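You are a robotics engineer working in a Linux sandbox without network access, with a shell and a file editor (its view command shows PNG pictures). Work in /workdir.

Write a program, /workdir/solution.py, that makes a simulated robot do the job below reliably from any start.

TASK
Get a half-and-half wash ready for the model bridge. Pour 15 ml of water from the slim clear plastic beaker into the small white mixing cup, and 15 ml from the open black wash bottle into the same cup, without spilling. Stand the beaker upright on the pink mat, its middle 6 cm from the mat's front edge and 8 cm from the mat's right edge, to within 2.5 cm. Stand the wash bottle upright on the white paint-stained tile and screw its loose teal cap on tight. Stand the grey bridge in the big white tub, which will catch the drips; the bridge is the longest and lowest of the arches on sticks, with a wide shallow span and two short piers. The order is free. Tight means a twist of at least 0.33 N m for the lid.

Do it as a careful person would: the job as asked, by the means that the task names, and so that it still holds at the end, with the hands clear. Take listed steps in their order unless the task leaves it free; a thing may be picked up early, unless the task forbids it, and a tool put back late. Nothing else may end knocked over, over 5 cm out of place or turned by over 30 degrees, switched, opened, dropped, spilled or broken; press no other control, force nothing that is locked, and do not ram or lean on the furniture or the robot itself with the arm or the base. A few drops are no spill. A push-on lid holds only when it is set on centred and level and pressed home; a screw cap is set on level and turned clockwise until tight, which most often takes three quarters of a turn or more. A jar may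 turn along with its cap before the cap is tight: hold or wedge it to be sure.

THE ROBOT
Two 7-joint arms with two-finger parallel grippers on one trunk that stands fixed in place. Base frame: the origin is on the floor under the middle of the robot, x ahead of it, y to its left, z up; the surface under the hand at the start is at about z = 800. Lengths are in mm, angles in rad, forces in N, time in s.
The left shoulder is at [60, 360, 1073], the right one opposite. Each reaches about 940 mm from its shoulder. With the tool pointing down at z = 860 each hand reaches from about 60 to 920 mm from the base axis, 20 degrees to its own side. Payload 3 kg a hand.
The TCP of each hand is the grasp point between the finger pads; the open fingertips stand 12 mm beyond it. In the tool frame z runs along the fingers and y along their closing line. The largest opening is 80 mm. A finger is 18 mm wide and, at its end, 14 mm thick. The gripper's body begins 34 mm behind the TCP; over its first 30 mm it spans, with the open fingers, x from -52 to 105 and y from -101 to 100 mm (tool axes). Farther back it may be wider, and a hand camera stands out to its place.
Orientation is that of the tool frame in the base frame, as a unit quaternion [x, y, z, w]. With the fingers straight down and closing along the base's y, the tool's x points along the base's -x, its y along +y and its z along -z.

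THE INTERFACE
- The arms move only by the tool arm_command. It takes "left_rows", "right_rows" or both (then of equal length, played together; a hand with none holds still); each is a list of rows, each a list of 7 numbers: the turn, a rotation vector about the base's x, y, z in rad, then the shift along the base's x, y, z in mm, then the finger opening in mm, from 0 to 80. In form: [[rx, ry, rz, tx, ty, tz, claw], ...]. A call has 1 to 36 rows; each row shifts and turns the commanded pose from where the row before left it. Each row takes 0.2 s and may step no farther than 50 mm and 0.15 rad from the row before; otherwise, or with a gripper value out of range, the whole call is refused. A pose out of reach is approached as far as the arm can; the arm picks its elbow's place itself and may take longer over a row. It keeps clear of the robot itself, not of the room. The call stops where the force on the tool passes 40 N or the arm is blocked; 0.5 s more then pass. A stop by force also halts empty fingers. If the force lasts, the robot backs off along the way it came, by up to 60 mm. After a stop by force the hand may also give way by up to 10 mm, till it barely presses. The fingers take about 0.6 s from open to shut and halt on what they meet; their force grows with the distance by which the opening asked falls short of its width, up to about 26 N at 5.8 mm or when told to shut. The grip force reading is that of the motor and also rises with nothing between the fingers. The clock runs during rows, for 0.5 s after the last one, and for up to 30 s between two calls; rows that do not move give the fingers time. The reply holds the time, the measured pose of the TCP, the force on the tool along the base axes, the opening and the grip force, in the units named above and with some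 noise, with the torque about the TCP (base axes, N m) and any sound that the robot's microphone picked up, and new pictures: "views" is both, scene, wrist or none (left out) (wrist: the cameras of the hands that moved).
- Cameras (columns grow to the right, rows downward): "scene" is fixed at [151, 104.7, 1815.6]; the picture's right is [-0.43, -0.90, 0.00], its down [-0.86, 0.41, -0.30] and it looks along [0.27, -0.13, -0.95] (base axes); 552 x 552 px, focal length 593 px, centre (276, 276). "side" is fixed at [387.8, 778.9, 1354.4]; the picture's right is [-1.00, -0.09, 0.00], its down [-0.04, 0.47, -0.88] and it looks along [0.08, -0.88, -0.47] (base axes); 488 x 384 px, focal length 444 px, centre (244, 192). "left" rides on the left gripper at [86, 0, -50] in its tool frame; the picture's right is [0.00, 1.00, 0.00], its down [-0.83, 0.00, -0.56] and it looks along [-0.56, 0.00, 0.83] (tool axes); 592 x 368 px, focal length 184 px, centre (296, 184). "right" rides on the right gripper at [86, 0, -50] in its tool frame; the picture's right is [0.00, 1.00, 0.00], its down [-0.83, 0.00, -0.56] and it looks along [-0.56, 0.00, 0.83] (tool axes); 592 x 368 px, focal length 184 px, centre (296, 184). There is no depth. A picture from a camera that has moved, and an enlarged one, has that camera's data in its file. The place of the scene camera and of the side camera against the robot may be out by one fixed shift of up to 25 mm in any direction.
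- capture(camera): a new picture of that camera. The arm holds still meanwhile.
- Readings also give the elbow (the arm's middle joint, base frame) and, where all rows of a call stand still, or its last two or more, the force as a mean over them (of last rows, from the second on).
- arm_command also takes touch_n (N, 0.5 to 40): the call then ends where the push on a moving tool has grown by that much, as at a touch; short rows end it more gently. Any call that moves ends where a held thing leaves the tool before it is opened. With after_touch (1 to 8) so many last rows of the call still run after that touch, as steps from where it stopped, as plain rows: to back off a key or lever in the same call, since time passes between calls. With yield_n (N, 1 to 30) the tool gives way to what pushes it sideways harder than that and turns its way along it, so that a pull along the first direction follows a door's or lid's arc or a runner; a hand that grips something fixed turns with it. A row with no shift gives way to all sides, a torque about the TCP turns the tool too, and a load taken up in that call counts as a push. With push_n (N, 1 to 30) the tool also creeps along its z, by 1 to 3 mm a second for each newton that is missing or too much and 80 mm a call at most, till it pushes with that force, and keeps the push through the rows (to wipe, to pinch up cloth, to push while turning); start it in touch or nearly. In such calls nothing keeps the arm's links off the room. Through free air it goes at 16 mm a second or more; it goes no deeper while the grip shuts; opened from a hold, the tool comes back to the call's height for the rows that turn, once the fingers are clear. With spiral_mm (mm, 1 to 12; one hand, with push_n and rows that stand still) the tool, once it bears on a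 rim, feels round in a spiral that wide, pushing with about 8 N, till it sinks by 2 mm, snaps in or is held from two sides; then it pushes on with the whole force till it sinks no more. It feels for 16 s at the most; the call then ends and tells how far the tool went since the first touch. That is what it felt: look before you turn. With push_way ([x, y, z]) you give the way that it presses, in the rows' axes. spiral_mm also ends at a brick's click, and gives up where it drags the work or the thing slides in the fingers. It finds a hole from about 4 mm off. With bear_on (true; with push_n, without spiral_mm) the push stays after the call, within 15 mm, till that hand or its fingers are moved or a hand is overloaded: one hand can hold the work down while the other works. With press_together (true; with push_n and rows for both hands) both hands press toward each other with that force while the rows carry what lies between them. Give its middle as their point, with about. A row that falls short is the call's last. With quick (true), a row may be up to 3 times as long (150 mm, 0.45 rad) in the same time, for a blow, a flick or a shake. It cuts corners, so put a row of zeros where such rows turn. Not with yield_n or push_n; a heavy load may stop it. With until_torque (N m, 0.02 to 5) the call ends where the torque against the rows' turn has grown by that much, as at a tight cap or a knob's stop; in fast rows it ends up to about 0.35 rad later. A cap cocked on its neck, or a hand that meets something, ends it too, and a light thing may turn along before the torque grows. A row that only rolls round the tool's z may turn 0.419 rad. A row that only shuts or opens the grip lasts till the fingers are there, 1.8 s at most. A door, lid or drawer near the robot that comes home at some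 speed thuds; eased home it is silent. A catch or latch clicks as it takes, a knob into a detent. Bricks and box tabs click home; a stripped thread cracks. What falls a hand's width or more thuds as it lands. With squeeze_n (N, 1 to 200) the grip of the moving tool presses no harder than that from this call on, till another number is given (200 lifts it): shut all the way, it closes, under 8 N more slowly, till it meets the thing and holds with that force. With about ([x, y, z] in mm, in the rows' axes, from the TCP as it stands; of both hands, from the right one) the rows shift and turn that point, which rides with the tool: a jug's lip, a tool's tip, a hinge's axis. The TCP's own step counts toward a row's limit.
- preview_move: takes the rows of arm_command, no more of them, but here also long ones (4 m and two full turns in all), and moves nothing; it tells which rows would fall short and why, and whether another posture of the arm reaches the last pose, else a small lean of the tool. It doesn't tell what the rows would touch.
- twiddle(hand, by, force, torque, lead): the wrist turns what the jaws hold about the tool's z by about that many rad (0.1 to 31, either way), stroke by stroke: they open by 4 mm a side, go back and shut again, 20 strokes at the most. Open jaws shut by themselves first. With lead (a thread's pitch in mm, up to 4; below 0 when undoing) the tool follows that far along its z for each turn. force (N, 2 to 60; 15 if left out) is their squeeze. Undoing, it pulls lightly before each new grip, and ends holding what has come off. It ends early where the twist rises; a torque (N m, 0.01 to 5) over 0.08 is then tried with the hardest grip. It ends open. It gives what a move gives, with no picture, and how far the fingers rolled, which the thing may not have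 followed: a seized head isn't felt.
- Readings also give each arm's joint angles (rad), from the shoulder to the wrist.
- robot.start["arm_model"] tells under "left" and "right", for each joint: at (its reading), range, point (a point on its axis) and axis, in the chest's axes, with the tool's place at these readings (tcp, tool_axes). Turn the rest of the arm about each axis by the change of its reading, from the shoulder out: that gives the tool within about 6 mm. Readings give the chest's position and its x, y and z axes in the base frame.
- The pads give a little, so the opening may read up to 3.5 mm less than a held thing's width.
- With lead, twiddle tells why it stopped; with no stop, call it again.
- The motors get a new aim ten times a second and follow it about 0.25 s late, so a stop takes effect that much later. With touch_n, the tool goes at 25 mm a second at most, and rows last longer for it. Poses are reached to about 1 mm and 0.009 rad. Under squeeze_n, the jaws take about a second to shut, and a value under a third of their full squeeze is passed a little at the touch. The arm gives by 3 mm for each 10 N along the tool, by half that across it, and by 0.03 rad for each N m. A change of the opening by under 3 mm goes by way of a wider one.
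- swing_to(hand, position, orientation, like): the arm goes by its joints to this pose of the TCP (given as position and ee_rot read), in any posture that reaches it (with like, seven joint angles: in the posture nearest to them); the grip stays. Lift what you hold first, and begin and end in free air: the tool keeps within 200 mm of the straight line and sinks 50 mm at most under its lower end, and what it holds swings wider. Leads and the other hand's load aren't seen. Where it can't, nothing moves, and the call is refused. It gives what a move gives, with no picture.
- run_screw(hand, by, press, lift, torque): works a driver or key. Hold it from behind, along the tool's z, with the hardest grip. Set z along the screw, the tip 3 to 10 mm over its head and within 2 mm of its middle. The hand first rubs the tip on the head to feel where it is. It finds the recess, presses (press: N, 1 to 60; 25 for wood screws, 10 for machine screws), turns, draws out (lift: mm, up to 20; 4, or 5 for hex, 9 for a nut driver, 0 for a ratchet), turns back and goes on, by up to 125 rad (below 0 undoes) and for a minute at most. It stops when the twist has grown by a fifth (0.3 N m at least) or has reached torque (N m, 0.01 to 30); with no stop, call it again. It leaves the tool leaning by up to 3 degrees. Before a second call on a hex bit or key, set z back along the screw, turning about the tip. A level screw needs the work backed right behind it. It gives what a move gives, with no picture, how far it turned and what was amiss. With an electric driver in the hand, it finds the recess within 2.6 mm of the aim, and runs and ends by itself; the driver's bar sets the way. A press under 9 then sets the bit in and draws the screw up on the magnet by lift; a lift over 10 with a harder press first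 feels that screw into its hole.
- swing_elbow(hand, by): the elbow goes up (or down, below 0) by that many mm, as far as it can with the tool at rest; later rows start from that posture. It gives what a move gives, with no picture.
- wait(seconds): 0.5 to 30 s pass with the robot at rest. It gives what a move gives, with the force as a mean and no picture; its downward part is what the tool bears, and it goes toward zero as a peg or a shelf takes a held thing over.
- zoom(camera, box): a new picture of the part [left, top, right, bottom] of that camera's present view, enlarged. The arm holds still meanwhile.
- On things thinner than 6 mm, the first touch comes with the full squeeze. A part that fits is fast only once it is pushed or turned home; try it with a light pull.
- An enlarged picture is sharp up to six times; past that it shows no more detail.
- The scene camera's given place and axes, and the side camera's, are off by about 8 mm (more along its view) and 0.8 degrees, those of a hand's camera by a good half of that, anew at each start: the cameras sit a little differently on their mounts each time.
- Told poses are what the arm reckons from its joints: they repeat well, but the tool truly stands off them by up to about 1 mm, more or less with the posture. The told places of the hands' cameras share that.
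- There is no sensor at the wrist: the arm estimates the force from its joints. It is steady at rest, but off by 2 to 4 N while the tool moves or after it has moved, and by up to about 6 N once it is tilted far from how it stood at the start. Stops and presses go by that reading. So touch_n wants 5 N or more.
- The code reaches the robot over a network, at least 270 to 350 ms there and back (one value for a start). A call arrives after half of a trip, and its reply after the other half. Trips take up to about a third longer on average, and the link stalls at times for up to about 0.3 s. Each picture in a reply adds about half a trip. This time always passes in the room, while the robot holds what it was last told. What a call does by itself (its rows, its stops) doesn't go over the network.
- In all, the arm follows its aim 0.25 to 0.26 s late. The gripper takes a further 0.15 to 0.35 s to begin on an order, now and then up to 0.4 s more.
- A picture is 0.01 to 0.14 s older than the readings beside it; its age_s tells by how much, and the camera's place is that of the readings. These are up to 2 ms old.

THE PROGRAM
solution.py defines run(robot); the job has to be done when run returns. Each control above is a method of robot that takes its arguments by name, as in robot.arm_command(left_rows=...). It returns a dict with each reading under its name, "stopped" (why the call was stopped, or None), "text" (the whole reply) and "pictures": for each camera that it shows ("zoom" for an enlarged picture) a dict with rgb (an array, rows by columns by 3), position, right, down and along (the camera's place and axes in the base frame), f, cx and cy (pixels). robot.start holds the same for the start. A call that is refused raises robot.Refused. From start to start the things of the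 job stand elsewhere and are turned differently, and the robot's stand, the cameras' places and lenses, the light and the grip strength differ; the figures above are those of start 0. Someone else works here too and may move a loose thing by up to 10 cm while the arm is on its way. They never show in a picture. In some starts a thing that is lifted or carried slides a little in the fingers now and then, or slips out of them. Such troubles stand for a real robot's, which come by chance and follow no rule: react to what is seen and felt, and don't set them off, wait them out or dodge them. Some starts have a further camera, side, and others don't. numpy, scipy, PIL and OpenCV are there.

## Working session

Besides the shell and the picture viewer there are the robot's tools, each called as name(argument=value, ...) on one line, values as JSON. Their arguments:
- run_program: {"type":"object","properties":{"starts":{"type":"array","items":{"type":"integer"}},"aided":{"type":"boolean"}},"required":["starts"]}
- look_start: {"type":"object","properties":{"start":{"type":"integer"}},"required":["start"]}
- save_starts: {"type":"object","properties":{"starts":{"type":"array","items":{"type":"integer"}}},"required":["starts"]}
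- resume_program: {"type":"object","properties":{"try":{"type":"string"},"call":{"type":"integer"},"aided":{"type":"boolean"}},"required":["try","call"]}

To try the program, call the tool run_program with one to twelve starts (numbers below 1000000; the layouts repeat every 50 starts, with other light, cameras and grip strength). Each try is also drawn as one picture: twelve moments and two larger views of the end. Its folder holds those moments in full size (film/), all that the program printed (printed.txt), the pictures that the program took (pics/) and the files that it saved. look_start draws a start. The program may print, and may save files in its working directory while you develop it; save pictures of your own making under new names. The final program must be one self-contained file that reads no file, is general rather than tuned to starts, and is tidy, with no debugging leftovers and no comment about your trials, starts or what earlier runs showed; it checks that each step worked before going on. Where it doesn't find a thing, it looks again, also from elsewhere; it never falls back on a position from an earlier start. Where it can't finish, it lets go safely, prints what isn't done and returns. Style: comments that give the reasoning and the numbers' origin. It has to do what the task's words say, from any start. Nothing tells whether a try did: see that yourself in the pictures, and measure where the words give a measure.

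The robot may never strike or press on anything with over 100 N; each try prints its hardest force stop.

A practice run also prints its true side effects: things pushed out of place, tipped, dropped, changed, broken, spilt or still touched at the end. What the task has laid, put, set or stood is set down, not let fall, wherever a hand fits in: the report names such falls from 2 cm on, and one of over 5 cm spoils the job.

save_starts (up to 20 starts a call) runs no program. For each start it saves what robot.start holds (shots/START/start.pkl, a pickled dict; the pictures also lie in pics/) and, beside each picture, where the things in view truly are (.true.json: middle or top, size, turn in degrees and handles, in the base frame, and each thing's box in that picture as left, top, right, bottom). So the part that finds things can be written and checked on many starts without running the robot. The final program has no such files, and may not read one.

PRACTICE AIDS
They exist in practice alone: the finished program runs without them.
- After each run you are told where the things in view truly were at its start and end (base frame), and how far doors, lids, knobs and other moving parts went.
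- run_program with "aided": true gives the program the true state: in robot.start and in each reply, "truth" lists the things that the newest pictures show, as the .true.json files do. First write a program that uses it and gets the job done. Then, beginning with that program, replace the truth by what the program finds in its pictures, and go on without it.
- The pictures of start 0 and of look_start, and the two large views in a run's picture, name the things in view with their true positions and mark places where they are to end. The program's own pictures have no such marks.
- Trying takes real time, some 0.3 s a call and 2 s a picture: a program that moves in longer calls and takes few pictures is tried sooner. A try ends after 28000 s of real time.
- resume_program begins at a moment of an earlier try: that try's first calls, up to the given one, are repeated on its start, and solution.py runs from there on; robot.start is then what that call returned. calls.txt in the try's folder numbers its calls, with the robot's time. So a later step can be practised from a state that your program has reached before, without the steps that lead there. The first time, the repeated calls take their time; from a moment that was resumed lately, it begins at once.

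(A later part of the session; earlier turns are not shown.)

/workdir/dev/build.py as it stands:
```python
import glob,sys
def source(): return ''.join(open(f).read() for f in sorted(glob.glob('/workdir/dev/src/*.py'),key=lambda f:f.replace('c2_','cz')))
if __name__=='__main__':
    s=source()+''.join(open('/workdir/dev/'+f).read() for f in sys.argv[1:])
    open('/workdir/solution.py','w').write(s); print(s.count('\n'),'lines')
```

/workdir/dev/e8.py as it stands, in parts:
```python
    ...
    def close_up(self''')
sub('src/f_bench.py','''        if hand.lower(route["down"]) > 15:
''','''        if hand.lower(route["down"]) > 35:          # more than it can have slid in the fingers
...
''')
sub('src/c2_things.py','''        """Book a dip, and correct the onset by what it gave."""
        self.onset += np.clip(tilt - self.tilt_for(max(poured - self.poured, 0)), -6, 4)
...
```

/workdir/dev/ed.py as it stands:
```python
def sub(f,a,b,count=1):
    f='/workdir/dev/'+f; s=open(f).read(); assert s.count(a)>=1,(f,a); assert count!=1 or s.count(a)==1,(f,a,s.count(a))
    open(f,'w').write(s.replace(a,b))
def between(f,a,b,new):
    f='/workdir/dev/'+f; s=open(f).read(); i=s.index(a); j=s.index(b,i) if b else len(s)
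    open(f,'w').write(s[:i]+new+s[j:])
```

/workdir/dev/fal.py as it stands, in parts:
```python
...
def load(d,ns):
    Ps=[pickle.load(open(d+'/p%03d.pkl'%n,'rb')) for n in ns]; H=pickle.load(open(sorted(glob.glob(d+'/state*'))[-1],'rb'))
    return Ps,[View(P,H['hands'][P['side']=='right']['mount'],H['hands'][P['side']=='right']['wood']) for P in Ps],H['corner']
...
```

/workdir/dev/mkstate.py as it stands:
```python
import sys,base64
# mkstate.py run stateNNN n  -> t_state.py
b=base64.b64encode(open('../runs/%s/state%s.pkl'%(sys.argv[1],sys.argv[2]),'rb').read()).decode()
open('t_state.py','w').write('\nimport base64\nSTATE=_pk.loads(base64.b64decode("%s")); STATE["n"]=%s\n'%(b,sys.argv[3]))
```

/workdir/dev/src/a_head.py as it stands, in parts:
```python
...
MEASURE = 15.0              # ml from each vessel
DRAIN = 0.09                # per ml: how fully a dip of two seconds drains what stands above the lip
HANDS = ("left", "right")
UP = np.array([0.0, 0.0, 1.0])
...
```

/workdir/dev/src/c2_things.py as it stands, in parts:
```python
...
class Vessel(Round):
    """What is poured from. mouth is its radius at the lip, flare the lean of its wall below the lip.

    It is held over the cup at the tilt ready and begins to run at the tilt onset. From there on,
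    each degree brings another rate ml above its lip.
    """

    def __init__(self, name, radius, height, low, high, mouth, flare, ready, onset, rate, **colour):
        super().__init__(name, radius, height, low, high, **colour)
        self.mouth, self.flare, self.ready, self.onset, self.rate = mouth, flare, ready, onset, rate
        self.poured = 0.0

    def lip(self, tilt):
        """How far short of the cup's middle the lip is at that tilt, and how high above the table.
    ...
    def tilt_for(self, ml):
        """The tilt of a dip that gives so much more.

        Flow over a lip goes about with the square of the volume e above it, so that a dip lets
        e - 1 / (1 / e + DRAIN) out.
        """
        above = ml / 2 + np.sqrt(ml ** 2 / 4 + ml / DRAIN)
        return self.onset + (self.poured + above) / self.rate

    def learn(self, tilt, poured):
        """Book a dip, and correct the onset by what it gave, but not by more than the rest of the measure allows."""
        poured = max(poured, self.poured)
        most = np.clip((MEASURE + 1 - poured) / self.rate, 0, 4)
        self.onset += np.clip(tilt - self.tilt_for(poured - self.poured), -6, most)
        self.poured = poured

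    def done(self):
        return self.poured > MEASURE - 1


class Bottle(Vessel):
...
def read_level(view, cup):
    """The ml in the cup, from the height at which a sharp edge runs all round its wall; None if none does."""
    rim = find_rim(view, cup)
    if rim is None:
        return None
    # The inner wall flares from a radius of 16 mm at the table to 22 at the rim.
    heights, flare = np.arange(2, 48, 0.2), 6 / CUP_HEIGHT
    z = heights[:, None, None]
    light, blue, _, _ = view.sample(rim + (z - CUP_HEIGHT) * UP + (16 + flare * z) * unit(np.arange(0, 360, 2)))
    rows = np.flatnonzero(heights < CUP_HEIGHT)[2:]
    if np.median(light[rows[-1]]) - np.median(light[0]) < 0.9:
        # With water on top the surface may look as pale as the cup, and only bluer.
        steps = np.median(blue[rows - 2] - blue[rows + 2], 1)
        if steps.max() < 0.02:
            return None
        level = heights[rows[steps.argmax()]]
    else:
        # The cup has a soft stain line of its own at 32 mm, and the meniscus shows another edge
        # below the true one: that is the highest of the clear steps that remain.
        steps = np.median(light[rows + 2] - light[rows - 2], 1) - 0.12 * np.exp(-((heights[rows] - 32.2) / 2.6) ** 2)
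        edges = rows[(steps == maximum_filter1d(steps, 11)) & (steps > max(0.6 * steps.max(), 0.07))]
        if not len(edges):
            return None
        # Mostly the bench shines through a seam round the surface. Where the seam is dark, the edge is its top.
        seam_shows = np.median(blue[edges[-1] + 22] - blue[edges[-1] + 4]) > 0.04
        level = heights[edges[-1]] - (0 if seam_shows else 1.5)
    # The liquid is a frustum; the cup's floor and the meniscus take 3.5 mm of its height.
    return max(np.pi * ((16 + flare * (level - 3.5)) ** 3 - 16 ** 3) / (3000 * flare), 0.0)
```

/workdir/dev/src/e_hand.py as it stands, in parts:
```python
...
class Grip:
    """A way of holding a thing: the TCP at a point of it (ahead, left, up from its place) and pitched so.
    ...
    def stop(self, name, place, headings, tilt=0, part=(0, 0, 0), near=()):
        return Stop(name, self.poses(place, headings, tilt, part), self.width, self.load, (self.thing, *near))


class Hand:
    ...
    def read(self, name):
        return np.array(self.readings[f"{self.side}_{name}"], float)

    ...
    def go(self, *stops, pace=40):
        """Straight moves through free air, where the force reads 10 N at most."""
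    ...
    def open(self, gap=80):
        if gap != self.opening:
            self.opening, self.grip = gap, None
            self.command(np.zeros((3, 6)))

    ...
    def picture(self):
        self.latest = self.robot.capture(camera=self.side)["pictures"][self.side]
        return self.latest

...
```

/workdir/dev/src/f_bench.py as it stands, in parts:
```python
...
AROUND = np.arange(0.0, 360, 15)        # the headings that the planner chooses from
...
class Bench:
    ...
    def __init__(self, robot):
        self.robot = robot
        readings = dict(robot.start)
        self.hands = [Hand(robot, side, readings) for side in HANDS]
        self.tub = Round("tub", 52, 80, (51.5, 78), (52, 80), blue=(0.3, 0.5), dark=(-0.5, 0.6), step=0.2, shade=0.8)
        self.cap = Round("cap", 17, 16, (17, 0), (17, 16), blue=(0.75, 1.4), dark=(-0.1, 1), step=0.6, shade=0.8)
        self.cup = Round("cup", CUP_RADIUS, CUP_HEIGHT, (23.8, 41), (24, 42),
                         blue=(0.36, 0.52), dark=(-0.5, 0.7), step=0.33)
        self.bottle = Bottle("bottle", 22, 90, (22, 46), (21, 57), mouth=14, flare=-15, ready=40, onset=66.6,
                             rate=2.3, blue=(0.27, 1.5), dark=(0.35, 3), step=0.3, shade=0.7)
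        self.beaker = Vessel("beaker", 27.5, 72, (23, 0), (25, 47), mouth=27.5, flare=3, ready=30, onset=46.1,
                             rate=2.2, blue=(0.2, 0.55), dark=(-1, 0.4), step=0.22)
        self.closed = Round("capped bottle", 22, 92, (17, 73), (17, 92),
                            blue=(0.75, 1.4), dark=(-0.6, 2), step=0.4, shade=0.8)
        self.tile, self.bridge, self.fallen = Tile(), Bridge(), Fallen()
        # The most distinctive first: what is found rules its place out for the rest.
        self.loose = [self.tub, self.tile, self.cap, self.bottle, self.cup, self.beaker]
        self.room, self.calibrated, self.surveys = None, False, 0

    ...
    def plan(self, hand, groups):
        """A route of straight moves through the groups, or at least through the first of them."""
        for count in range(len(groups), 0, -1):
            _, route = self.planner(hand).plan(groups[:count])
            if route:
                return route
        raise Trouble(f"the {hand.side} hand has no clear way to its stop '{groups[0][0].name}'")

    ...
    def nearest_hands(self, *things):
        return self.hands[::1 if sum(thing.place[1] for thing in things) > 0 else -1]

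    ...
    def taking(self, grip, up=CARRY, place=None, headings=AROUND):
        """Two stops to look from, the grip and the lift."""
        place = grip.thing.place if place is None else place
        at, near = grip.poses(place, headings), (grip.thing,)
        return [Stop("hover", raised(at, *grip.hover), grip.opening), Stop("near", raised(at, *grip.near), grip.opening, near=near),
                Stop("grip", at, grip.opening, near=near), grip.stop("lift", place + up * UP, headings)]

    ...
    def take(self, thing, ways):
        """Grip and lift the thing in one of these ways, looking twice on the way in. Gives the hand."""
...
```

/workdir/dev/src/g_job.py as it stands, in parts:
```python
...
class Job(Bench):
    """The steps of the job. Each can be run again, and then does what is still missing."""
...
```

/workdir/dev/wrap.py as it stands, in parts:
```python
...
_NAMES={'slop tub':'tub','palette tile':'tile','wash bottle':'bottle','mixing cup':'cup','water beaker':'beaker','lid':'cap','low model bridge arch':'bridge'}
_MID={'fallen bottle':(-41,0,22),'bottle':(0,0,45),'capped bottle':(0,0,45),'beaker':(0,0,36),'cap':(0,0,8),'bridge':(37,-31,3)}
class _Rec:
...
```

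View /workdir/v/p.png

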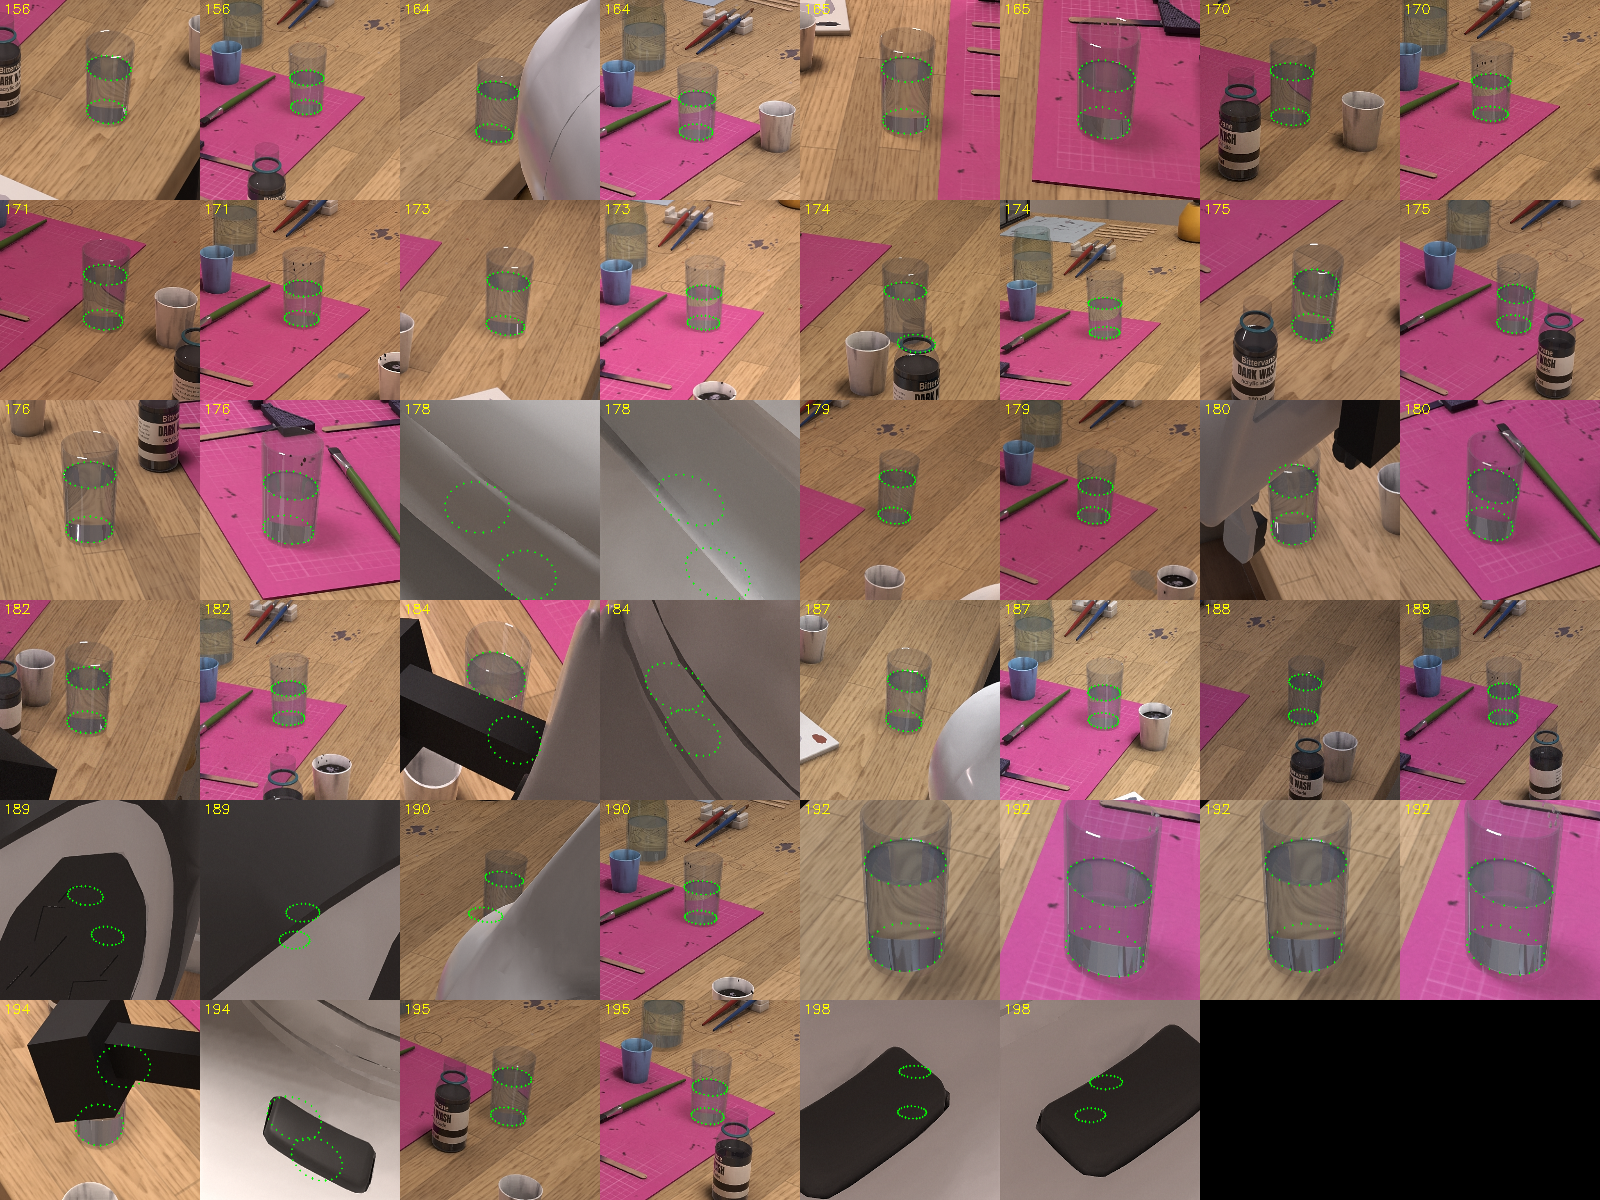

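```bash
cd /workdir/dev; cat > t_dump.py <<'E'

def _run(robot):
    job=Job(robot); c=job.cup
    def ways():
        for pitch in (55,45,35):
            g=Grip(c,(0,0,30),pitch,44,hover=(90,70),near=(35,45))
            for hand in job.nearest_hands(c):
                yield hand,g,[job.taking(g,130),[g.stop('a',c.place+150*UP,AROUND),g.stop('b',c.place+190*UP,AROUND,115)]]
    hand=job.take(c,ways()); g=hand.grip
    r=job.plan(hand,[[g.stop('a',c.place+150*UP,AROUND),g.stop('b',c.place+190*UP,AROUND,115)]])
    hand.go(r['a'],r['b'],pace=20); robot.wait(seconds=8); hand.picture()
E
grep -H "^--" ../runs/025*/log.txt | grep "pour" | sed 's/.*runs.//' | tr '\n' ';'; python3 mkstate.py 025_start192 082 82 2>&1; ls ../runs/025_start192/state*; python3 build.py wrap.py t_state.py t_dump.py
```

```text
025_start177/log.txt:-- pour_wash 88 197.4;025_start177/log.txt:-- pour_water 116 259.1;025_start181/log.txt:-- pour_wash 59 141.6;025_start181/log.txt:-- pour_water 91 213.2;025_start192/log.txt:-- pour_wash 53 121.4;025_start192/log.txt:-- pour_water 82 186.8;025_start193/log.txt:-- pour_wash 56 126.5;025_start193/log.txt:-- pour_water 90 205.9;025_start194/log.txt:-- pour_wash 53 128.2;025_start194/log.txt:-- pour_water 82 190.9;025_start195/log.txt:-- pour_wash 55 126.3;025_start195/log.txt:-- pour_water 84 190.2;025_start196/log.txt:-- pour_wash 61 148.6;025_start196/log.txt:-- pour_water 92 222.0;025_start198/log.txt:-- pour_wash 53 118.2;025_start198/log.txt:-- pour_water 82 182.0;025_start199/log.txt:-- pour_wash 54 127.2;025_start199/log.txt:-- pour_water 86 196.4;../runs/025_start192/state024.pkl
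../runs/025_start192/state053.pkl
../runs/025_start192/state082.pkl
../runs/025_start192/state141.pkl
../runs/025_start192/state181.pkl
1725 lines
```

resume_program(try="025_start192", call=82, aided=true)

```text
start 192: the program crashed; ended at 221 s after 12 calls; force stops 0; side effects: mix cup tipped; spilled 36 ml or g; mix cup was pushed out of place; mix cup is still touched; something was spilt; picture: runs/026_start192/film.png
truly, at the start (base frame, mm): water beaker middle [437.0, -431.0, 836.0], turned 89.0 degrees; mixing cup middle [496.0, -146.0, 821.0], turned -7.0 degrees; craft mat middle [850.0, 20.0, 792.0], turned -90.0 degrees; wash bottle middle [363.0, 109.0, 845.0], turned 108.0 degrees; palette tile middle [430.0, -13.0, 803.0], turned -171.0 degrees; low model bridge arch middle [821.0, 159.0, 810.0], turned -104.0 degrees; slop tub middle [351.0, 344.0, 840.0], turned 143.0 degrees; booth fan switch middle [756.0, 142.0, 1181.0], turned to -24.0 degrees (shut -24.0, open 24.0); booth light switch middle [770.0, 88.0, 1181.0], turned to 24.0 degrees (shut -24.0, open 24.0); left-hand brick wing wall middle [645.0, -174.0, 806.0], turned -87.0 degrees; flat paintbrush middle [705.0, -340.0, 806.0], turned 86.0 degrees; right-hand brick wing wall middle [640.0, -105.0, 806.0], turned -93.0 degrees; mixing cup middle [760.0, -390.0, 823.0], turned -70.0 degrees; left-hand brick wing wall middle [792.0, -188.0, 806.0], turned -92.0 degrees; right-hand stone wing wall middle [645.0, -32.0, 806.0], turned -88.0 degrees; right-hand stone wing wall middle [790.0, -123.0, 806.0], turned -87.0 degrees
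truly, at the end (base frame, mm): water beaker middle [609.0, -369.0, 838.0], turned -60.0 degrees; mixing cup middle [498.0, -163.0, 981.0], turned 25.0 degrees; craft mat middle [850.0, 20.0, 792.0], turned -90.0 degrees; wash bottle middle [404.0, -240.0, 845.0], turned 120.0 degrees; palette tile middle [430.0, -13.0, 803.0], turned -171.0 degrees; low model bridge arch middle [821.0, 159.0, 810.0], turned -104.0 degrees; slop tub middle [351.0, 344.0, 840.0], turned 143.0 degrees; left-hand brick wing wall middle [645.0, -174.0, 806.0], turned -87.0 degrees; right-hand brick wing wall middle [640.0, -105.0, 806.0], turned -93.0 degrees; right-hand stone wing wall middle [645.0, -32.0, 806.0], turned -88.0 degrees; flat paintbrush middle [705.0, -340.0, 806.0], turned 86.0 degrees; left-hand brick wing wall middle [792.0, -188.0, 806.0], turned -92.0 degrees; right-hand stone wing wall middle [790.0, -123.0, 806.0], turned -87.0 degrees; mixing cup middle [760.0, -390.0, 823.0], turned -70.0 degrees; left-hand stone wing wall middle [789.0, -27.0, 806.0], turned -94.0 degrees; lid middle [370.0, 170.0, 808.0], turned -90.0 degrees
truly, parts that move: booth fan switch turns from -24 (shut) to 24 (open) degrees: -24 at the start, -24 to -24 on the way, -24 at the end; booth light switch turns from -24 (shut) to 24 (open) degrees: 24 at the start, 24 to 24 on the way, 24 at the end; airbrush trigger slides from 0 (shut) to 4 (open) mm: -0 at the start, -0 to -0 on the way, -0 at the end
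Traceback (most recent call last):
  File "solution.py", line 1711, in run
    _R=_Rec(robot); _run(_R)
                    ~~~~^^^^
  File "solution.py", line 1725, in _run
    hand.go(r['a'],r['b'],pace=20); robot.wait(seconds=8); hand.picture()
                                                           ~~~~~~~~~~~~^^
  File "solution.py", line 863, in picture
    self.latest = self.robot.capture(camera=self.side)["pictures"][self.side]
                  ~~~~~~~~~~~~~~~~~~^^^^^^^^^^^^^^^^^^
  File "solution.py", line 1648, in call
    o+=['HELD',aim(g.turn,g.pitch)@((x['centre']-p[:3])@H.axes()-g.in_tool(np.array(_MID[g.thing.name]))),'tilt %s/%.0f'%(x.get('tilt'),g.pitch-p[4])]
                                                                                    ~~~~^^^^^^^^^^^^^^
KeyError: 'cup'
```

```bash
cd /workdir/dev; sed -i "s/_MID={'fallen bottle'/_MID={'cup':(0,0,21),'fallen bottle'/" wrap.py; cat > mkstates.py <<'E'
import sys,base64,pickle,zlib,re
# mkstates.py run/NNN ... -> t_state.py, chosen by the robot's time
S={}
for a in sys.argv[1:]:
    r,n=a.split('/'); s=pickle.load(open('../runs/%s/state%03d.pkl'%(r,int(n)),'rb'))
    s['things']={k:{x:y for x,y in v.items() if x in('place','yaw','seen','poured','stood','blue','dark')} for k,v in s['things'].items()}
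    S[float(open('../runs/%s/calls.txt'%r).readlines()[int(n)-1].split()[1])]=s
print(list(S))
open('t_state.py','w').write('''
import base64,zlib
_STATES=_pk.loads(zlib.decompress(base64.b64decode("%s")))
_run1=run
def run(robot):
    global STATE
    STATE=_STATES[min(_STATES,key=lambda t:abs(t-robot.start['time']))]; _run1(robot)
'''%base64.b64encode(zlib.compress(pickle.dumps(S))).decode())
E
python3 mkstates.py 025_start192/53 025_start199/54 025_start199/86 025_start198/53 025_start181/59 025_start181/91 025_start196/92; sed -i 's/; hand.picture()//' t_dump.py; python3 build.py wrap.py t_state.py t_dump.py
```

```text
[121.4, 127.2, 196.7, 118.2, 141.6, 213.6, 222.0]
1729 lines
```

resume_program(try="025_start192", call=53)

```text
start 192: the program ran to its end; ended at 156 s after 11 calls; force stops 0; side effects: mix cup tipped; spilled 16 ml or g; mix cup was pushed out of place; mix cup is still touched; something was spilt; picture: runs/027_start192/film.png
truly, at the start (base frame, mm): water beaker middle [437.0, -431.0, 836.0], turned 89.0 degrees; mixing cup middle [496.0, -146.0, 821.0], turned -7.0 degrees; craft mat middle [850.0, 20.0, 792.0], turned -90.0 degrees; wash bottle middle [363.0, 109.0, 845.0], turned 108.0 degrees; palette tile middle [430.0, -13.0, 803.0], turned -171.0 degrees; low model bridge arch middle [821.0, 159.0, 810.0], turned -104.0 degrees; slop tub middle [351.0, 344.0, 840.0], turned 143.0 degrees; booth fan switch middle [756.0, 142.0, 1181.0], turned to -24.0 degrees (shut -24.0, open 24.0); booth light switch middle [770.0, 88.0, 1181.0], turned to 24.0 degrees (shut -24.0, open 24.0); left-hand brick wing wall middle [645.0, -174.0, 806.0], turned -87.0 degrees; flat paintbrush middle [705.0, -340.0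, 806.0], turned 86.0 degrees; right-hand brick wing wall middle [640.0, -105.0, 806.0], turned -93.0 degrees; mixing cup middle [760.0, -390.0, 823.0], turned -70.0 degrees; left-hand brick wing wall middle [792.0, -188.0, 806.0], turned -92.0 degrees; right-hand stone wing wall middle [645.0, -32.0, 806.0], turned -88.0 degrees; right-hand stone wing wall middle [790.0, -123.0, 806.0], turned -87.0 degrees
truly, at the end (base frame, mm): water beaker middle [437.0, -431.0, 836.0], turned 89.0 degrees; mixing cup middle [509.0, -160.0, 979.0], turned 73.0 degrees; craft mat middle [850.0, 20.0, 792.0], turned -90.0 degrees; wash bottle middle [404.0, -240.0, 845.0], turned 120.0 degrees; palette tile middle [430.0, -13.0, 803.0], turned -171.0 degrees; low model bridge arch middle [821.0, 159.0, 810.0], turned -104.0 degrees; slop tub middle [351.0, 344.0, 840.0], turned 143.0 degrees; left-hand brick wing wall middle [645.0, -174.0, 806.0], turned -87.0 degrees; right-hand brick wing wall middle [640.0, -105.0, 806.0], turned -93.0 degrees; right-hand stone wing wall middle [645.0, -32.0, 806.0], turned -88.0 degrees; flat paintbrush middle [705.0, -340.0, 806.0], turned 86.0 degrees; left-hand brick wing wall middle [792.0, -188.0, 806.0], turned -92.0 degrees; right-hand stone wing wall middle [790.0, -123.0, 806.0], turned -87.0 degrees; mixing cup middle [760.0, -390.0, 823.0], turned -70.0 degrees; left-hand stone wing wall middle [789.0, -27.0, 806.0], turned -94.0 degrees; lid middle [370.0, 170.0, 808.0], turned -90.0 degrees
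truly, parts that move: booth fan switch turns from -24 (shut) to 24 (open) degrees: -24 at the start, -24 to -24 on the way, -24 at the end; booth light switch turns from -24 (shut) to 24 (open) degrees: 24 at the start, 24 to 24 on the way, 24 at the end; airbrush trigger slides from 0 (shut) to 4 (open) mm: -0 at the start, -0 to -0 on the way, -0 at the end
```

resume_program(try="025_start199", call=54)

```text
start 199: the program ran to its end; ended at 165 s after 11 calls; force stops 0; side effects: mix cup tipped; spilled 16 ml or g; mix cup was pushed out of place; mix cup is still touched; something was spilt; picture: runs/028_start199/film.png
truly, at the start (base frame, mm): water beaker middle [288.0, -387.0, 836.0], turned -120.0 degrees; mixing cup middle [352.0, -278.0, 821.0], turned 42.0 degrees; craft mat middle [800.0, 20.0, 792.0], turned -90.0 degrees; wash bottle middle [395.0, -184.0, 845.0], turned 29.0 degrees; palette tile middle [434.0, 55.0, 803.0], turned -100.0 degrees; low model bridge arch middle [771.0, 159.0, 810.0], turned -104.0 degrees; slop tub middle [422.0, 461.0, 840.0], turned 77.0 degrees; booth light switch middle [720.0, 88.0, 1181.0], turned to 24.0 degrees (shut -24.0, open 24.0); booth fan switch middle [706.0, 142.0, 1181.0], turned to -24.0 degrees (shut -24.0, open 24.0); left-hand brick wing wall middle [595.0, -174.0, 806.0], turned -87.0 degrees; flat paintbrush middle [655.0, -340.0, 806.0], turned 86.0 degrees; right-hand brick wing wall middle [590.0, -105.0, 806.0], turned -93.0 degrees; right-hand stone wing wall middle [595.0, -32.0, 806.0], turned -88.0 degrees; mixing cup middle [710.0, -390.0, 823.0], turned -70.0 degrees; left-hand stone wing wall middle [739.0, -27.0, 806.0], turned -94.0 degrees
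truly, at the end (base frame, mm): water beaker middle [288.0, -387.0, 836.0], turned -120.0 degrees; mixing cup middle [356.0, -296.0, 980.0], turned -141.0 degrees; craft mat middle [800.0, 20.0, 792.0], turned -90.0 degrees; wash bottle middle [402.0, -118.0, 845.0], turned -151.0 degrees; palette tile middle [434.0, 55.0, 803.0], turned -100.0 degrees; low model bridge arch middle [771.0, 159.0, 810.0], turned -104.0 degrees; slop tub middle [422.0, 461.0, 840.0], turned 77.0 degrees; left-hand brick wing wall middle [595.0, -174.0, 806.0], turned -87.0 degrees; flat paintbrush middle [655.0, -340.0, 806.0], turned 86.0 degrees; right-hand brick wing wall middle [590.0, -105.0, 806.0], turned -93.0 degrees; mixing cup middle [710.0, -390.0, 823.0], turned -70.0 degrees; sponge middle [545.0, 650.0, 816.0]; small spray bottle middle [570.0, 850.0, 912.0], turned 180.0 degrees; right-hand stone wing wall middle [595.0, -32.0, 806.0], turned -88.0 degrees; airbrush trigger middle [617.0, 550.0, 893.0], slid to -0.0 (shut 0.0, open 4.0)
truly, parts that move: booth light switch turns from -24 (shut) to 24 (open) degrees: 24 at the start, 24 to 24 on the way, 24 at the end; booth fan switch turns from -24 (shut) to 24 (open) degrees: -24 at the start, -24 to -24 on the way, -24 at the end; airbrush trigger slides from 0 (shut) to 4 (open) mm: -0 at the start, -0 to -0 on the way, -0 at the end
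```

resume_program(try="025_start199", call=86)

```text
start 199: the program ran to its end; ended at 233 s after 11 calls; force stops 0; side effects: mix cup tipped; spilled 32 ml or g; mix cup was pushed out of place; mix cup is still touched; something was spilt; picture: runs/029_start199/film.png
truly, at the start (base frame, mm): water beaker middle [288.0, -387.0, 836.0], turned -120.0 degrees; mixing cup middle [352.0, -278.0, 821.0], turned 42.0 degrees; craft mat middle [800.0, 20.0, 792.0], turned -90.0 degrees; wash bottle middle [395.0, -184.0, 845.0], turned 29.0 degrees; palette tile middle [434.0, 55.0, 803.0], turned -100.0 degrees; low model bridge arch middle [771.0, 159.0, 810.0], turned -104.0 degrees; slop tub middle [422.0, 461.0, 840.0], turned 77.0 degrees; booth light switch middle [720.0, 88.0, 1181.0], turned to 24.0 degrees (shut -24.0, open 24.0); booth fan switch middle [706.0, 142.0, 1181.0], turned to -24.0 degrees (shut -24.0, open 24.0); left-hand brick wing wall middle [595.0, -174.0, 806.0], turned -87.0 degrees; flat paintbrush middle [655.0, -340.0, 806.0], turned 86.0 degrees; right-hand brick wing wall middle [590.0, -105.0, 806.0], turned -93.0 degrees; right-hand stone wing wall middle [595.0, -32.0, 806.0], turned -88.0 degrees; mixing cup middle [710.0, -390.0, 823.0], turned -70.0 degrees; left-hand stone wing wall middle [739.0, -27.0, 806.0], turned -94.0 degrees
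truly, at the end (base frame, mm): water beaker middle [561.0, -370.0, 838.0], turned 15.0 degrees; mixing cup middle [346.0, -258.0, 981.0], turned 31.0 degrees; craft mat middle [800.0, 20.0, 792.0], turned -90.0 degrees; wash bottle middle [402.0, -118.0, 845.0], turned -151.0 degrees; palette tile middle [434.0, 55.0, 803.0], turned -100.0 degrees; low model bridge arch middle [771.0, 159.0, 810.0], turned -104.0 degrees; slop tub middle [422.0, 461.0, 840.0], turned 77.0 degrees; left-hand brick wing wall middle [595.0, -174.0, 806.0], turned -87.0 degrees; right-hand brick wing wall middle [590.0, -105.0, 806.0], turned -93.0 degrees; flat paintbrush middle [655.0, -340.0, 806.0], turned 86.0 degrees; right-hand stone wing wall middle [595.0, -32.0, 806.0], turned -88.0 degrees; small spray bottle trigger middle [601.0, 850.0, 980.0], turned to -0.0 degrees (shut 0.0, open 20.0); sponge middle [545.0, 650.0, 816.0]; small spray bottle middle [570.0, 850.0, 912.0], turned 180.0 degrees; mixing cup middle [710.0, -390.0, 823.0], turned -70.0 degrees; airbrush trigger middle [617.0, 550.0, 893.0], slid to -0.0 (shut 0.0, open 4.0)
truly, parts that move: booth light switch turns from -24 (shut) to 24 (open) degrees: 24 at the start, 24 to 24 on the way, 24 at the end; booth fan switch turns from -24 (shut) to 24 (open) degrees: -24 at the start, -24 to -24 on the way, -24 at the end; small spray bottle trigger turns from 0 (shut) to 20 (open) degrees: -0 at the start, -0 to -0 on the way, -0 at the end; airbrush trigger slides from 0 (shut) to 4 (open) mm: -0 at the start, -0 to -0 on the way, -0 at the end
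```

resume_program(try="025_start198", call=53)

```text
start 198: the program ran to its end; ended at 155 s after 12 calls; force stops 0; side effects: mix cup tipped; spilled 16 ml or g; mix cup was pushed out of place; mix cup is still touched; something was spilt; picture: runs/030_start198/film.png
truly, at the start (base frame, mm): water beaker middle [469.0, -429.0, 836.0], turned -62.0 degrees; mixing cup middle [445.0, -23.0, 821.0], turned 113.0 degrees; craft mat middle [800.0, 70.0, 792.0], turned -90.0 degrees; wash bottle middle [309.0, -60.0, 845.0], turned -90.0 degrees; palette tile middle [432.0, 94.0, 805.0], turned -54.0 degrees; low model bridge arch middle [772.0, 209.0, 810.0], turned -104.0 degrees; slop tub middle [361.0, 319.0, 840.0], turned -164.0 degrees; booth fan switch middle [706.0, 192.0, 1181.0], turned to -24.0 degrees (shut -24.0, open 24.0); booth light switch middle [720.0, 138.0, 1181.0], turned to 24.0 degrees (shut -24.0, open 24.0); flat paintbrush middle [655.0, -290.0, 806.0], turned 86.0 degrees; left-hand brick wing wall middle [595.0, -124.0, 806.0], turned -87.0 degrees; mixing cup middle [710.0, -340.0, 823.0], turned -70.0 degrees; right-hand brick wing wall middle [590.0, -55.0, 806.0], turned -93.0 degrees; left-hand brick wing wall middle [742.0, -138.0, 806.0], turned -92.0 degrees; lid middle [320.0, 220.0, 808.0], turned -90.0 degrees; right-hand stone wing wall middle [595.0, 18.0, 806.0], turned -88.0 degrees
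truly, at the end (base frame, mm): water beaker middle [469.0, -429.0, 836.0], turned -62.0 degrees; mixing cup middle [428.0, -19.0, 980.0], turned -31.0 degrees; craft mat middle [800.0, 70.0, 792.0], turned -90.0 degrees; wash bottle middle [297.0, -75.0, 845.0], turned -75.0 degrees; palette tile middle [432.0, 94.0, 805.0], turned -54.0 degrees; low model bridge arch middle [772.0, 209.0, 810.0], turned -104.0 degrees; slop tub middle [361.0, 319.0, 840.0], turned -164.0 degrees; right-hand brick wing wall middle [590.0, -55.0, 806.0], turned -93.0 degrees; right-hand stone wing wall middle [595.0, 18.0, 806.0], turned -88.0 degrees; left-hand brick wing wall middle [595.0, -124.0, 806.0], turned -87.0 degrees; lid middle [320.0, 220.0, 808.0], turned -90.0 degrees; left-hand stone wing wall middle [739.0, 23.0, 806.0], turned -94.0 degrees; flat paintbrush middle [655.0, -290.0, 806.0], turned 86.0 degrees; right-hand stone wing wall middle [740.0, -73.0, 806.0], turned -87.0 degrees; booth light switch middle [720.0, 138.0, 1181.0], turned to 24.0 degrees (shut -24.0, open 24.0); booth fan switch middle [706.0, 192.0, 1181.0], turned to -24.0 degrees (shut -24.0, open 24.0)
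truly, parts that move: booth fan switch turns from -24 (shut) to 24 (open) degrees: -24 at the start, -24 to -24 on the way, -24 at the end; booth light switch turns from -24 (shut) to 24 (open) degrees: 24 at the start, 24 to 24 on the way, 24 at the end
```

resume_program(try="025_start181", call=59)

```text
start 181: the program ran to its end; ended at 176 s after 11 calls; force stops 0; side effects: mix cup tipped; spilled 17 ml or g; mix cup was pushed out of place; mix cup is still touched; something was spilt; picture: runs/031_start181/film.png
truly, at the start (base frame, mm): water beaker middle [438.0, -460.0, 836.0], turned -29.0 degrees; mixing cup middle [428.0, -351.0, 821.0], turned -102.0 degrees; craft mat middle [900.0, -30.0, 792.0], turned -90.0 degrees; wash bottle middle [494.0, 17.0, 845.0], turned 8.0 degrees; palette tile middle [440.0, -165.0, 803.0], turned -64.0 degrees; low model bridge arch middle [871.0, 109.0, 810.0], turned -104.0 degrees; slop tub middle [453.0, 297.0, 840.0], turned 10.0 degrees; booth fan switch middle [806.0, 92.0, 1181.0], turned to -24.0 degrees (shut -24.0, open 24.0); booth light switch middle [820.0, 38.0, 1181.0], turned to 24.0 degrees (shut -24.0, open 24.0); left-hand brick wing wall middle [832.0, 274.0, 811.0], turned -121.0 degrees; left-hand stone wing wall middle [787.0, 335.0, 811.0], turned -85.0 degrees; left-hand brick wing wall middle [695.0, -224.0, 806.0], turned -87.0 degrees; right-hand brick wing wall middle [690.0, -154.0, 806.0], turned -93.0 degrees; right-hand stone wing wall middle [695.0, -82.0, 806.0], turned -88.0 degrees; lid middle [420.0, 120.0, 808.0], turned -90.0 degrees; stone tunnel portal middle [978.0, 205.0, 833.0], turned -92.0 degrees
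truly, at the end (base frame, mm): water beaker middle [438.0, -460.0, 836.0], turned -29.0 degrees; mixing cup middle [429.0, -371.0, 982.0], turned 118.0 degrees; craft mat middle [900.0, -30.0, 792.0], turned -90.0 degrees; wash bottle middle [469.0, 0.0, 845.0], turned -13.0 degrees; palette tile middle [440.0, -165.0, 803.0], turned -64.0 degrees; low model bridge arch middle [871.0, 109.0, 810.0], turned -104.0 degrees; slop tub middle [453.0, 297.0, 840.0], turned 10.0 degrees; flat paintbrush middle [755.0, -390.0, 806.0], turned 86.0 degrees; left-hand brick wing wall middle [695.0, -224.0, 806.0], turned -87.0 degrees; right-hand brick wing wall middle [690.0, -154.0, 806.0], turned -93.0 degrees; mixing cup middle [810.0, -440.0, 823.0], turned -70.0 degrees
truly, parts that move: booth fan switch turns from -24 (shut) to 24 (open) degrees: -24 at the start, -24 to -24 on the way, -24 at the end; booth light switch turns from -24 (shut) to 24 (open) degrees: 24 at the start, 24 to 24 on the way, 24 at the end
```

resume_program(try="025_start181", call=91)

```text
start 181: the program ran to its end; ended at 245 s after 11 calls; force stops 0; side effects: mix cup tipped; spilled 35 ml or g; mix cup was pushed out of place; mix cup is still touched; something was spilt; picture: runs/032_start181/film.png
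truly, at the start (base frame, mm): water beaker middle [438.0, -460.0, 836.0], turned -29.0 degrees; mixing cup middle [428.0, -351.0, 821.0], turned -102.0 degrees; craft mat middle [900.0, -30.0, 792.0], turned -90.0 degrees; wash bottle middle [494.0, 17.0, 845.0], turned 8.0 degrees; palette tile middle [440.0, -165.0, 803.0], turned -64.0 degrees; low model bridge arch middle [871.0, 109.0, 810.0], turned -104.0 degrees; slop tub middle [453.0, 297.0, 840.0], turned 10.0 degrees; booth fan switch middle [806.0, 92.0, 1181.0], turned to -24.0 degrees (shut -24.0, open 24.0); booth light switch middle [820.0, 38.0, 1181.0], turned to 24.0 degrees (shut -24.0, open 24.0); left-hand brick wing wall middle [832.0, 274.0, 811.0], turned -121.0 degrees; left-hand stone wing wall middle [787.0, 335.0, 811.0], turned -85.0 degrees; left-hand brick wing wall middle [695.0, -224.0, 806.0], turned -87.0 degrees; right-hand brick wing wall middle [690.0, -154.0, 806.0], turned -93.0 degrees; right-hand stone wing wall middle [695.0, -82.0, 806.0], turned -88.0 degrees; lid middle [420.0, 120.0, 808.0], turned -90.0 degrees; stone tunnel portal middle [978.0, 205.0, 833.0], turned -92.0 degrees
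truly, at the end (base frame, mm): water beaker middle [655.0, -422.0, 838.0], turned -121.0 degrees; mixing cup middle [428.0, -334.0, 980.0], turned 116.0 degrees; craft mat middle [900.0, -30.0, 792.0], turned -90.0 degrees; wash bottle middle [469.0, 0.0, 845.0], turned -13.0 degrees; palette tile middle [440.0, -165.0, 803.0], turned -64.0 degrees; low model bridge arch middle [871.0, 109.0, 810.0], turned -104.0 degrees; slop tub middle [453.0, 297.0, 840.0], turned 10.0 degrees; left-hand brick wing wall middle [695.0, -224.0, 806.0], turned -87.0 degrees; flat paintbrush middle [755.0, -390.0, 806.0], turned 86.0 degrees; right-hand brick wing wall middle [690.0, -154.0, 806.0], turned -93.0 degrees; right-hand stone wing wall middle [695.0, -82.0, 806.0], turned -88.0 degrees; mixing cup middle [810.0, -440.0, 823.0], turned -70.0 degrees
truly, parts that move: booth fan switch turns from -24 (shut) to 24 (open) degrees: -24 at the start, -24 to -24 on the way, -24 at the end; booth light switch turns from -24 (shut) to 24 (open) degrees: 24 at the start, 24 to 24 on the way, 24 at the end
```

resume_program(try="025_start196", call=92)

```text
start 196: the program ran to its end; ended at 260 s after 12 calls; force stops 0; side effects: mix cup tipped; spilled 36 ml or g; mix cup was pushed out of place; mix cup is still touched; something was spilt; picture: runs/033_start196/film.png
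truly, at the start (base frame, mm): water beaker middle [389.0, -371.0, 836.0], turned -112.0 degrees; mixing cup middle [279.0, -158.0, 821.0], turned 63.0 degrees; craft mat middle [800.0, 70.0, 792.0], turned -90.0 degrees; wash bottle middle [456.0, 95.0, 845.0], turned -117.0 degrees; palette tile middle [302.0, 106.0, 803.0], turned -137.0 degrees; low model bridge arch middle [772.0, 209.0, 810.0], turned -104.0 degrees; slop tub middle [294.0, 418.0, 840.0], turned 132.0 degrees; booth fan switch middle [706.0, 192.0, 1181.0], turned to -24.0 degrees (shut -24.0, open 24.0); booth light switch middle [720.0, 138.0, 1181.0], turned to 24.0 degrees (shut -24.0, open 24.0); left-hand brick wing wall middle [595.0, -124.0, 806.0], turned -87.0 degrees; right-hand brick wing wall middle [590.0, -55.0, 806.0], turned -93.0 degrees; flat paintbrush middle [655.0, -290.0, 806.0], turned 86.0 degrees; right-hand stone wing wall middle [595.0, 18.0, 806.0], turned -88.0 degrees; lid middle [320.0, 220.0, 808.0], turned -90.0 degrees; mixing cup middle [710.0, -340.0, 823.0], turned -70.0 degrees; left-hand brick wing wall middle [742.0, -138.0, 806.0], turned -92.0 degrees
truly, at the end (base frame, mm): water beaker middle [561.0, -321.0, 838.0], turned 38.0 degrees; mixing cup middle [294.0, -173.0, 982.0], turned 20.0 degrees; craft mat middle [800.0, 70.0, 792.0], turned -90.0 degrees; wash bottle middle [415.0, -183.0, 845.0], turned 165.0 degrees; palette tile middle [302.0, 106.0, 803.0], turned -137.0 degrees; low model bridge arch middle [772.0, 209.0, 810.0], turned -104.0 degrees; slop tub middle [294.0, 418.0, 840.0], turned 132.0 degrees; left-hand brick wing wall middle [595.0, -124.0, 806.0], turned -87.0 degrees; right-hand brick wing wall middle [590.0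, -55.0, 806.0], turned -93.0 degrees; flat paintbrush middle [655.0, -290.0, 806.0], turned 86.0 degrees; sponge middle [545.0, 700.0, 816.0]; right-hand stone wing wall middle [595.0, 18.0, 806.0], turned -88.0 degrees; airbrush trigger middle [617.0, 600.0, 893.0], slid to -0.0 (shut 0.0, open 4.0); small spray bottle trigger middle [601.0, 900.0, 980.0], turned to -0.0 degrees (shut 0.0, open 20.0); lid middle [320.0, 220.0, 808.0], turned -90.0 degrees; small spray bottle middle [570.0, 900.0, 912.0], turned 180.0 degrees
truly, parts that move: booth fan switch turns from -24 (shut) to 24 (open) degrees: -24 at the start, -24 to -24 on the way, -24 at the end; booth light switch turns from -24 (shut) to 24 (open) degrees: 24 at the start, 24 to 24 on the way, 24 at the end; airbrush trigger slides from 0 (shut) to 4 (open) mm: -0 at the start, -0 to -0 on the way, -0 at the end; small spray bottle trigger turns from 0 (shut) to 20 (open) degrees: -0 at the start, -0 to -0 on the way, -0 at the end
```

```bash
cd /workdir/dev; cat > dips2.py <<'E'
import glob,re,numpy as np
from scipy.optimize import least_squares
np.set_printoptions(precision=2,suppress=True,linewidth=200)
f=6/42
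def new(v):
    h=((4096+v*3000*f/np.pi)**(1/3)-16)/f; return .8365*h+.01235*h*h
D={'bo':[],'be':[]}
for d in sorted(glob.glob('../runs/02[145]_*')+glob.glob('../runs/0[3-9]*')):
    t=open(d+'/printed.txt').read(); old=d[8:11]<'026'
    S={k:np.array([(float(a),float(b)) for a,b in re.findall(k+r' ([\d.]+):([-\d.]+)',t)]) for k in D}
    if len(S['be'])<2 or len(S['bo'])<2: continue
    if old:
        b=S['bo'][:,1].max(); S['be'][:,1]=new(S['be'][:,1]+b)-new(b); S['bo'][:,1]=new(S['bo'][:,1])
    for k in D:
        if not(k=='be' and d[8:] in('024_start181','024_start188')): D[k].append((d[-3:],S[k]))
def sim(tilts,onset,rate,drain):
    p=0;o=[]
    for t in tilts:
        e=max((t-onset)*rate-p,1e-6); p+=e-1/(1/e+drain); o.append(p)
    return np.array(o)
if __name__=='__main__':
  for k,L in D.items():
    def res(x): return np.concatenate([(sim(s[:,0],x[0]+x[3+i],x[1],x[2])-s[:,1])/.7 for i,(_,s) in enumerate(L)]+[x[3:]/.5])
    r=least_squares(res,np.r_[66.6 if k=='bo' else 46.1,2.3,.09,np.zeros(len(L))],loss='soft_l1')
    print(k,len(L),r.x[:3].round(3),'offsets',r.x[3:].round(1))
    for j in range(4):
        e=np.array([s[j,1]-sim(s[:,0],*r.x[:3])[j] for _,s in L if len(s)>j]); e2=np.array([s[j,1]-sim(s[:,0],r.x[0]+r.x[3+i],*r.x[1:3])[j] for i,(_,s) in enumerate(L) if len(s)>j])
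        print(' dip',j,len(e),'open loop med %.2f mad-sd %.2f sd %.2f | fitted mean %.2f sd %.2f'%(np.median(e),1.48*np.median(np.abs(e-np.median(e))),e.std(),e2.mean(),e2.std()))
    E=np.array([s[:2,1]-sim(s[:2,0],*r.x[:3]) for _,s in L]); print(' e0,e1',sorted(E.round(1).tolist()))
E
python3 dips2.py
```

```text
bo 29 [67.07  2.23  0.2 ] offsets [-0.1  0.  -0.2  0.2 -0.   0.1 -0.   0.  -0.1 -0.1 -0.3 -0.4  0.8 -0.1  3.1 -0.6 -0.  -0.  -0.2 -0.2  0.5  0.8  1.  -0.5 -0.5  0.1  1.2 -0.2 -0.3]
 dip 0 29 open loop med -0.02 mad-sd 0.66 sd 1.29 | fitted mean 0.04 sd 0.80
 dip 1 29 open loop med 0.02 mad-sd 1.22 sd 1.76 | fitted mean 0.11 sd 0.60
 dip 2 18 open loop med 0.22 mad-sd 0.56 sd 2.00 | fitted mean 0.15 sd 0.63
 dip 3 5 open loop med -0.76 mad-sd 1.99 sd 2.51 | fitted mean -0.84 sd 1.29
 e0,e1 [[-4.6, -7.8], [-3.2, -1.5], [-2.3, -2.4], [-1.4, -1.1], [-1.1, -1.6], [-0.8, 0.5], [-0.6, -1.2], [-0.4, 0.8], [-0.1, -0.4], [-0.1, -0.1], [-0.1, 0.6], [-0.0, -0.8], [-0.0, 0.1], [-0.0, 0.1], [-0.0, 0.9], [-0.0, 1.1], [-0.0, 1.1], [0.2, -0.6], [0.4, -0.2], [0.4, -0.2], [0.4, -0.2], [0.4, 0.0], [0.7, 0.8], [0.7, 0.9], [1.1, -0.4], [1.1, 1.4], [1.1, 1.6], [1.1, 2.0], [1.3, 1.0]]
be 27 [47.39  2.23  0.23] offsets [ 0.7 -0.2  0.7  0.1  0.2  0.3  0.3  0.4  0.   0.2  0.1 -0.6 -1.   0.4 -0.3 -0.5 -0.  -0.4  0.6 -1.8 -0.2 -0.3  0.5 -0.1 -0.5 -0.2  0.2]
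 dip 0 27 open loop med 0.02 mad-sd 1.40 sd 1.55 | fitted mean 0.16 sd 0.87
 dip 1 27 open loop med -0.08 mad-sd 1.74 sd 1.60 | fitted mean 0.07 sd 0.87
 dip 2 18 open loop med 0.29 mad-sd 1.36 sd 1.53 | fitted mean 0.13 sd 0.66
 dip 3 6 open loop med 0.04 mad-sd 2.32 sd 1.58 | fitted mean -0.10 sd 0.53
 e0,e1 [[-1.6, -1.9], [-1.5, -1.8], [-1.4, -1.5], [-1.3, -0.0], [-1.3, 2.2], [-1.0, -1.2], [-0.9, -1.7], [-0.8, -1.7], [-0.7, -0.6], [-0.7, -0.1], [-0.7, 2.9], [-0.2, -0.7], [0.0, -1.0], [0.0, 2.4], [0.1, -1.1], [0.1, -0.5], [0.3, 0.5], [0.4, 2.5], [0.5, -1.5], [0.6, 1.1], [1.3, 0.5], [1.5, -0.8], [1.9, 0.8], [1.9, 0.9], [2.1, 2.4], [3.5, 1.2], [4.8, 3.5]]
```

```bash
cd /workdir/dev; cat > e11.py <<'E'
from ed import *
sub('src/a_head.py','''DRAIN = 0.09                # per ml: how fully a dip of two seconds drains what stands above the lip
''','''RATE = 2.23                 # ml that a degree of tilt brings above the lip; by chance the same for both vessels
DRAIN = 0.21                # per ml: how fully a dip of two seconds drains what stands above the lip
''')
f='src/c2_things.py'
sub(f,'''begins to run at the tilt onset. From there on,
    each degree brings another rate ml above its lip.
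''','''begins to run at the tilt onset.
''')
sub(f,'ready, onset, rate, **colour','ready, onset, **colour')
sub(f,'self.onset, self.rate = mouth, flare, ready, onset, rate','self.onset = mouth, flare, ready, onset')
sub(f,'(self.poured + above) / self.rate','(self.poured + above) / RATE')
between(f,'    def learn(self','    def done(','''    def learn(self, tilt, poured):
        """Book a dip, and correct the onset by what it gave.

        The first 0.3 degrees are within the reading's error. No correction may overshoot the measure by itself.
        """
        poured = max(poured, self.poured)
        miss = tilt - self.tilt_for(poured - self.poured)
        self.onset += min(miss - np.clip(miss, -0.3, 0.3), (MEASURE + 1 - poured) / RATE, 4)
        self.poured = poured

''')
between(f,'    # The liquid is a frustum;',None,'''    # The cup's floor and the meniscus take 3.5 mm. Its gauge: 16.3 ml at 19.3 mm, 34.8 at 32.6, 50 at the brim.
    depth = max(level - 3.5, 0.0)
    return 0.8365 * depth + 0.01235 * depth ** 2
''')
f='src/f_bench.py'
sub(f,'''onset=66.6,
                             rate=2.3, blue''','''onset=67.1,
                             blue''')
sub(f,'''onset=46.1,
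                             rate=2.2, blue''','''onset=47.3,
                             blue''')
E
python3 e11.py; python3 build.py wrap.py; python3 -c "
import ast;ast.parse(open('/workdir/solution.py').read())"
```

```text
1715 lines
```

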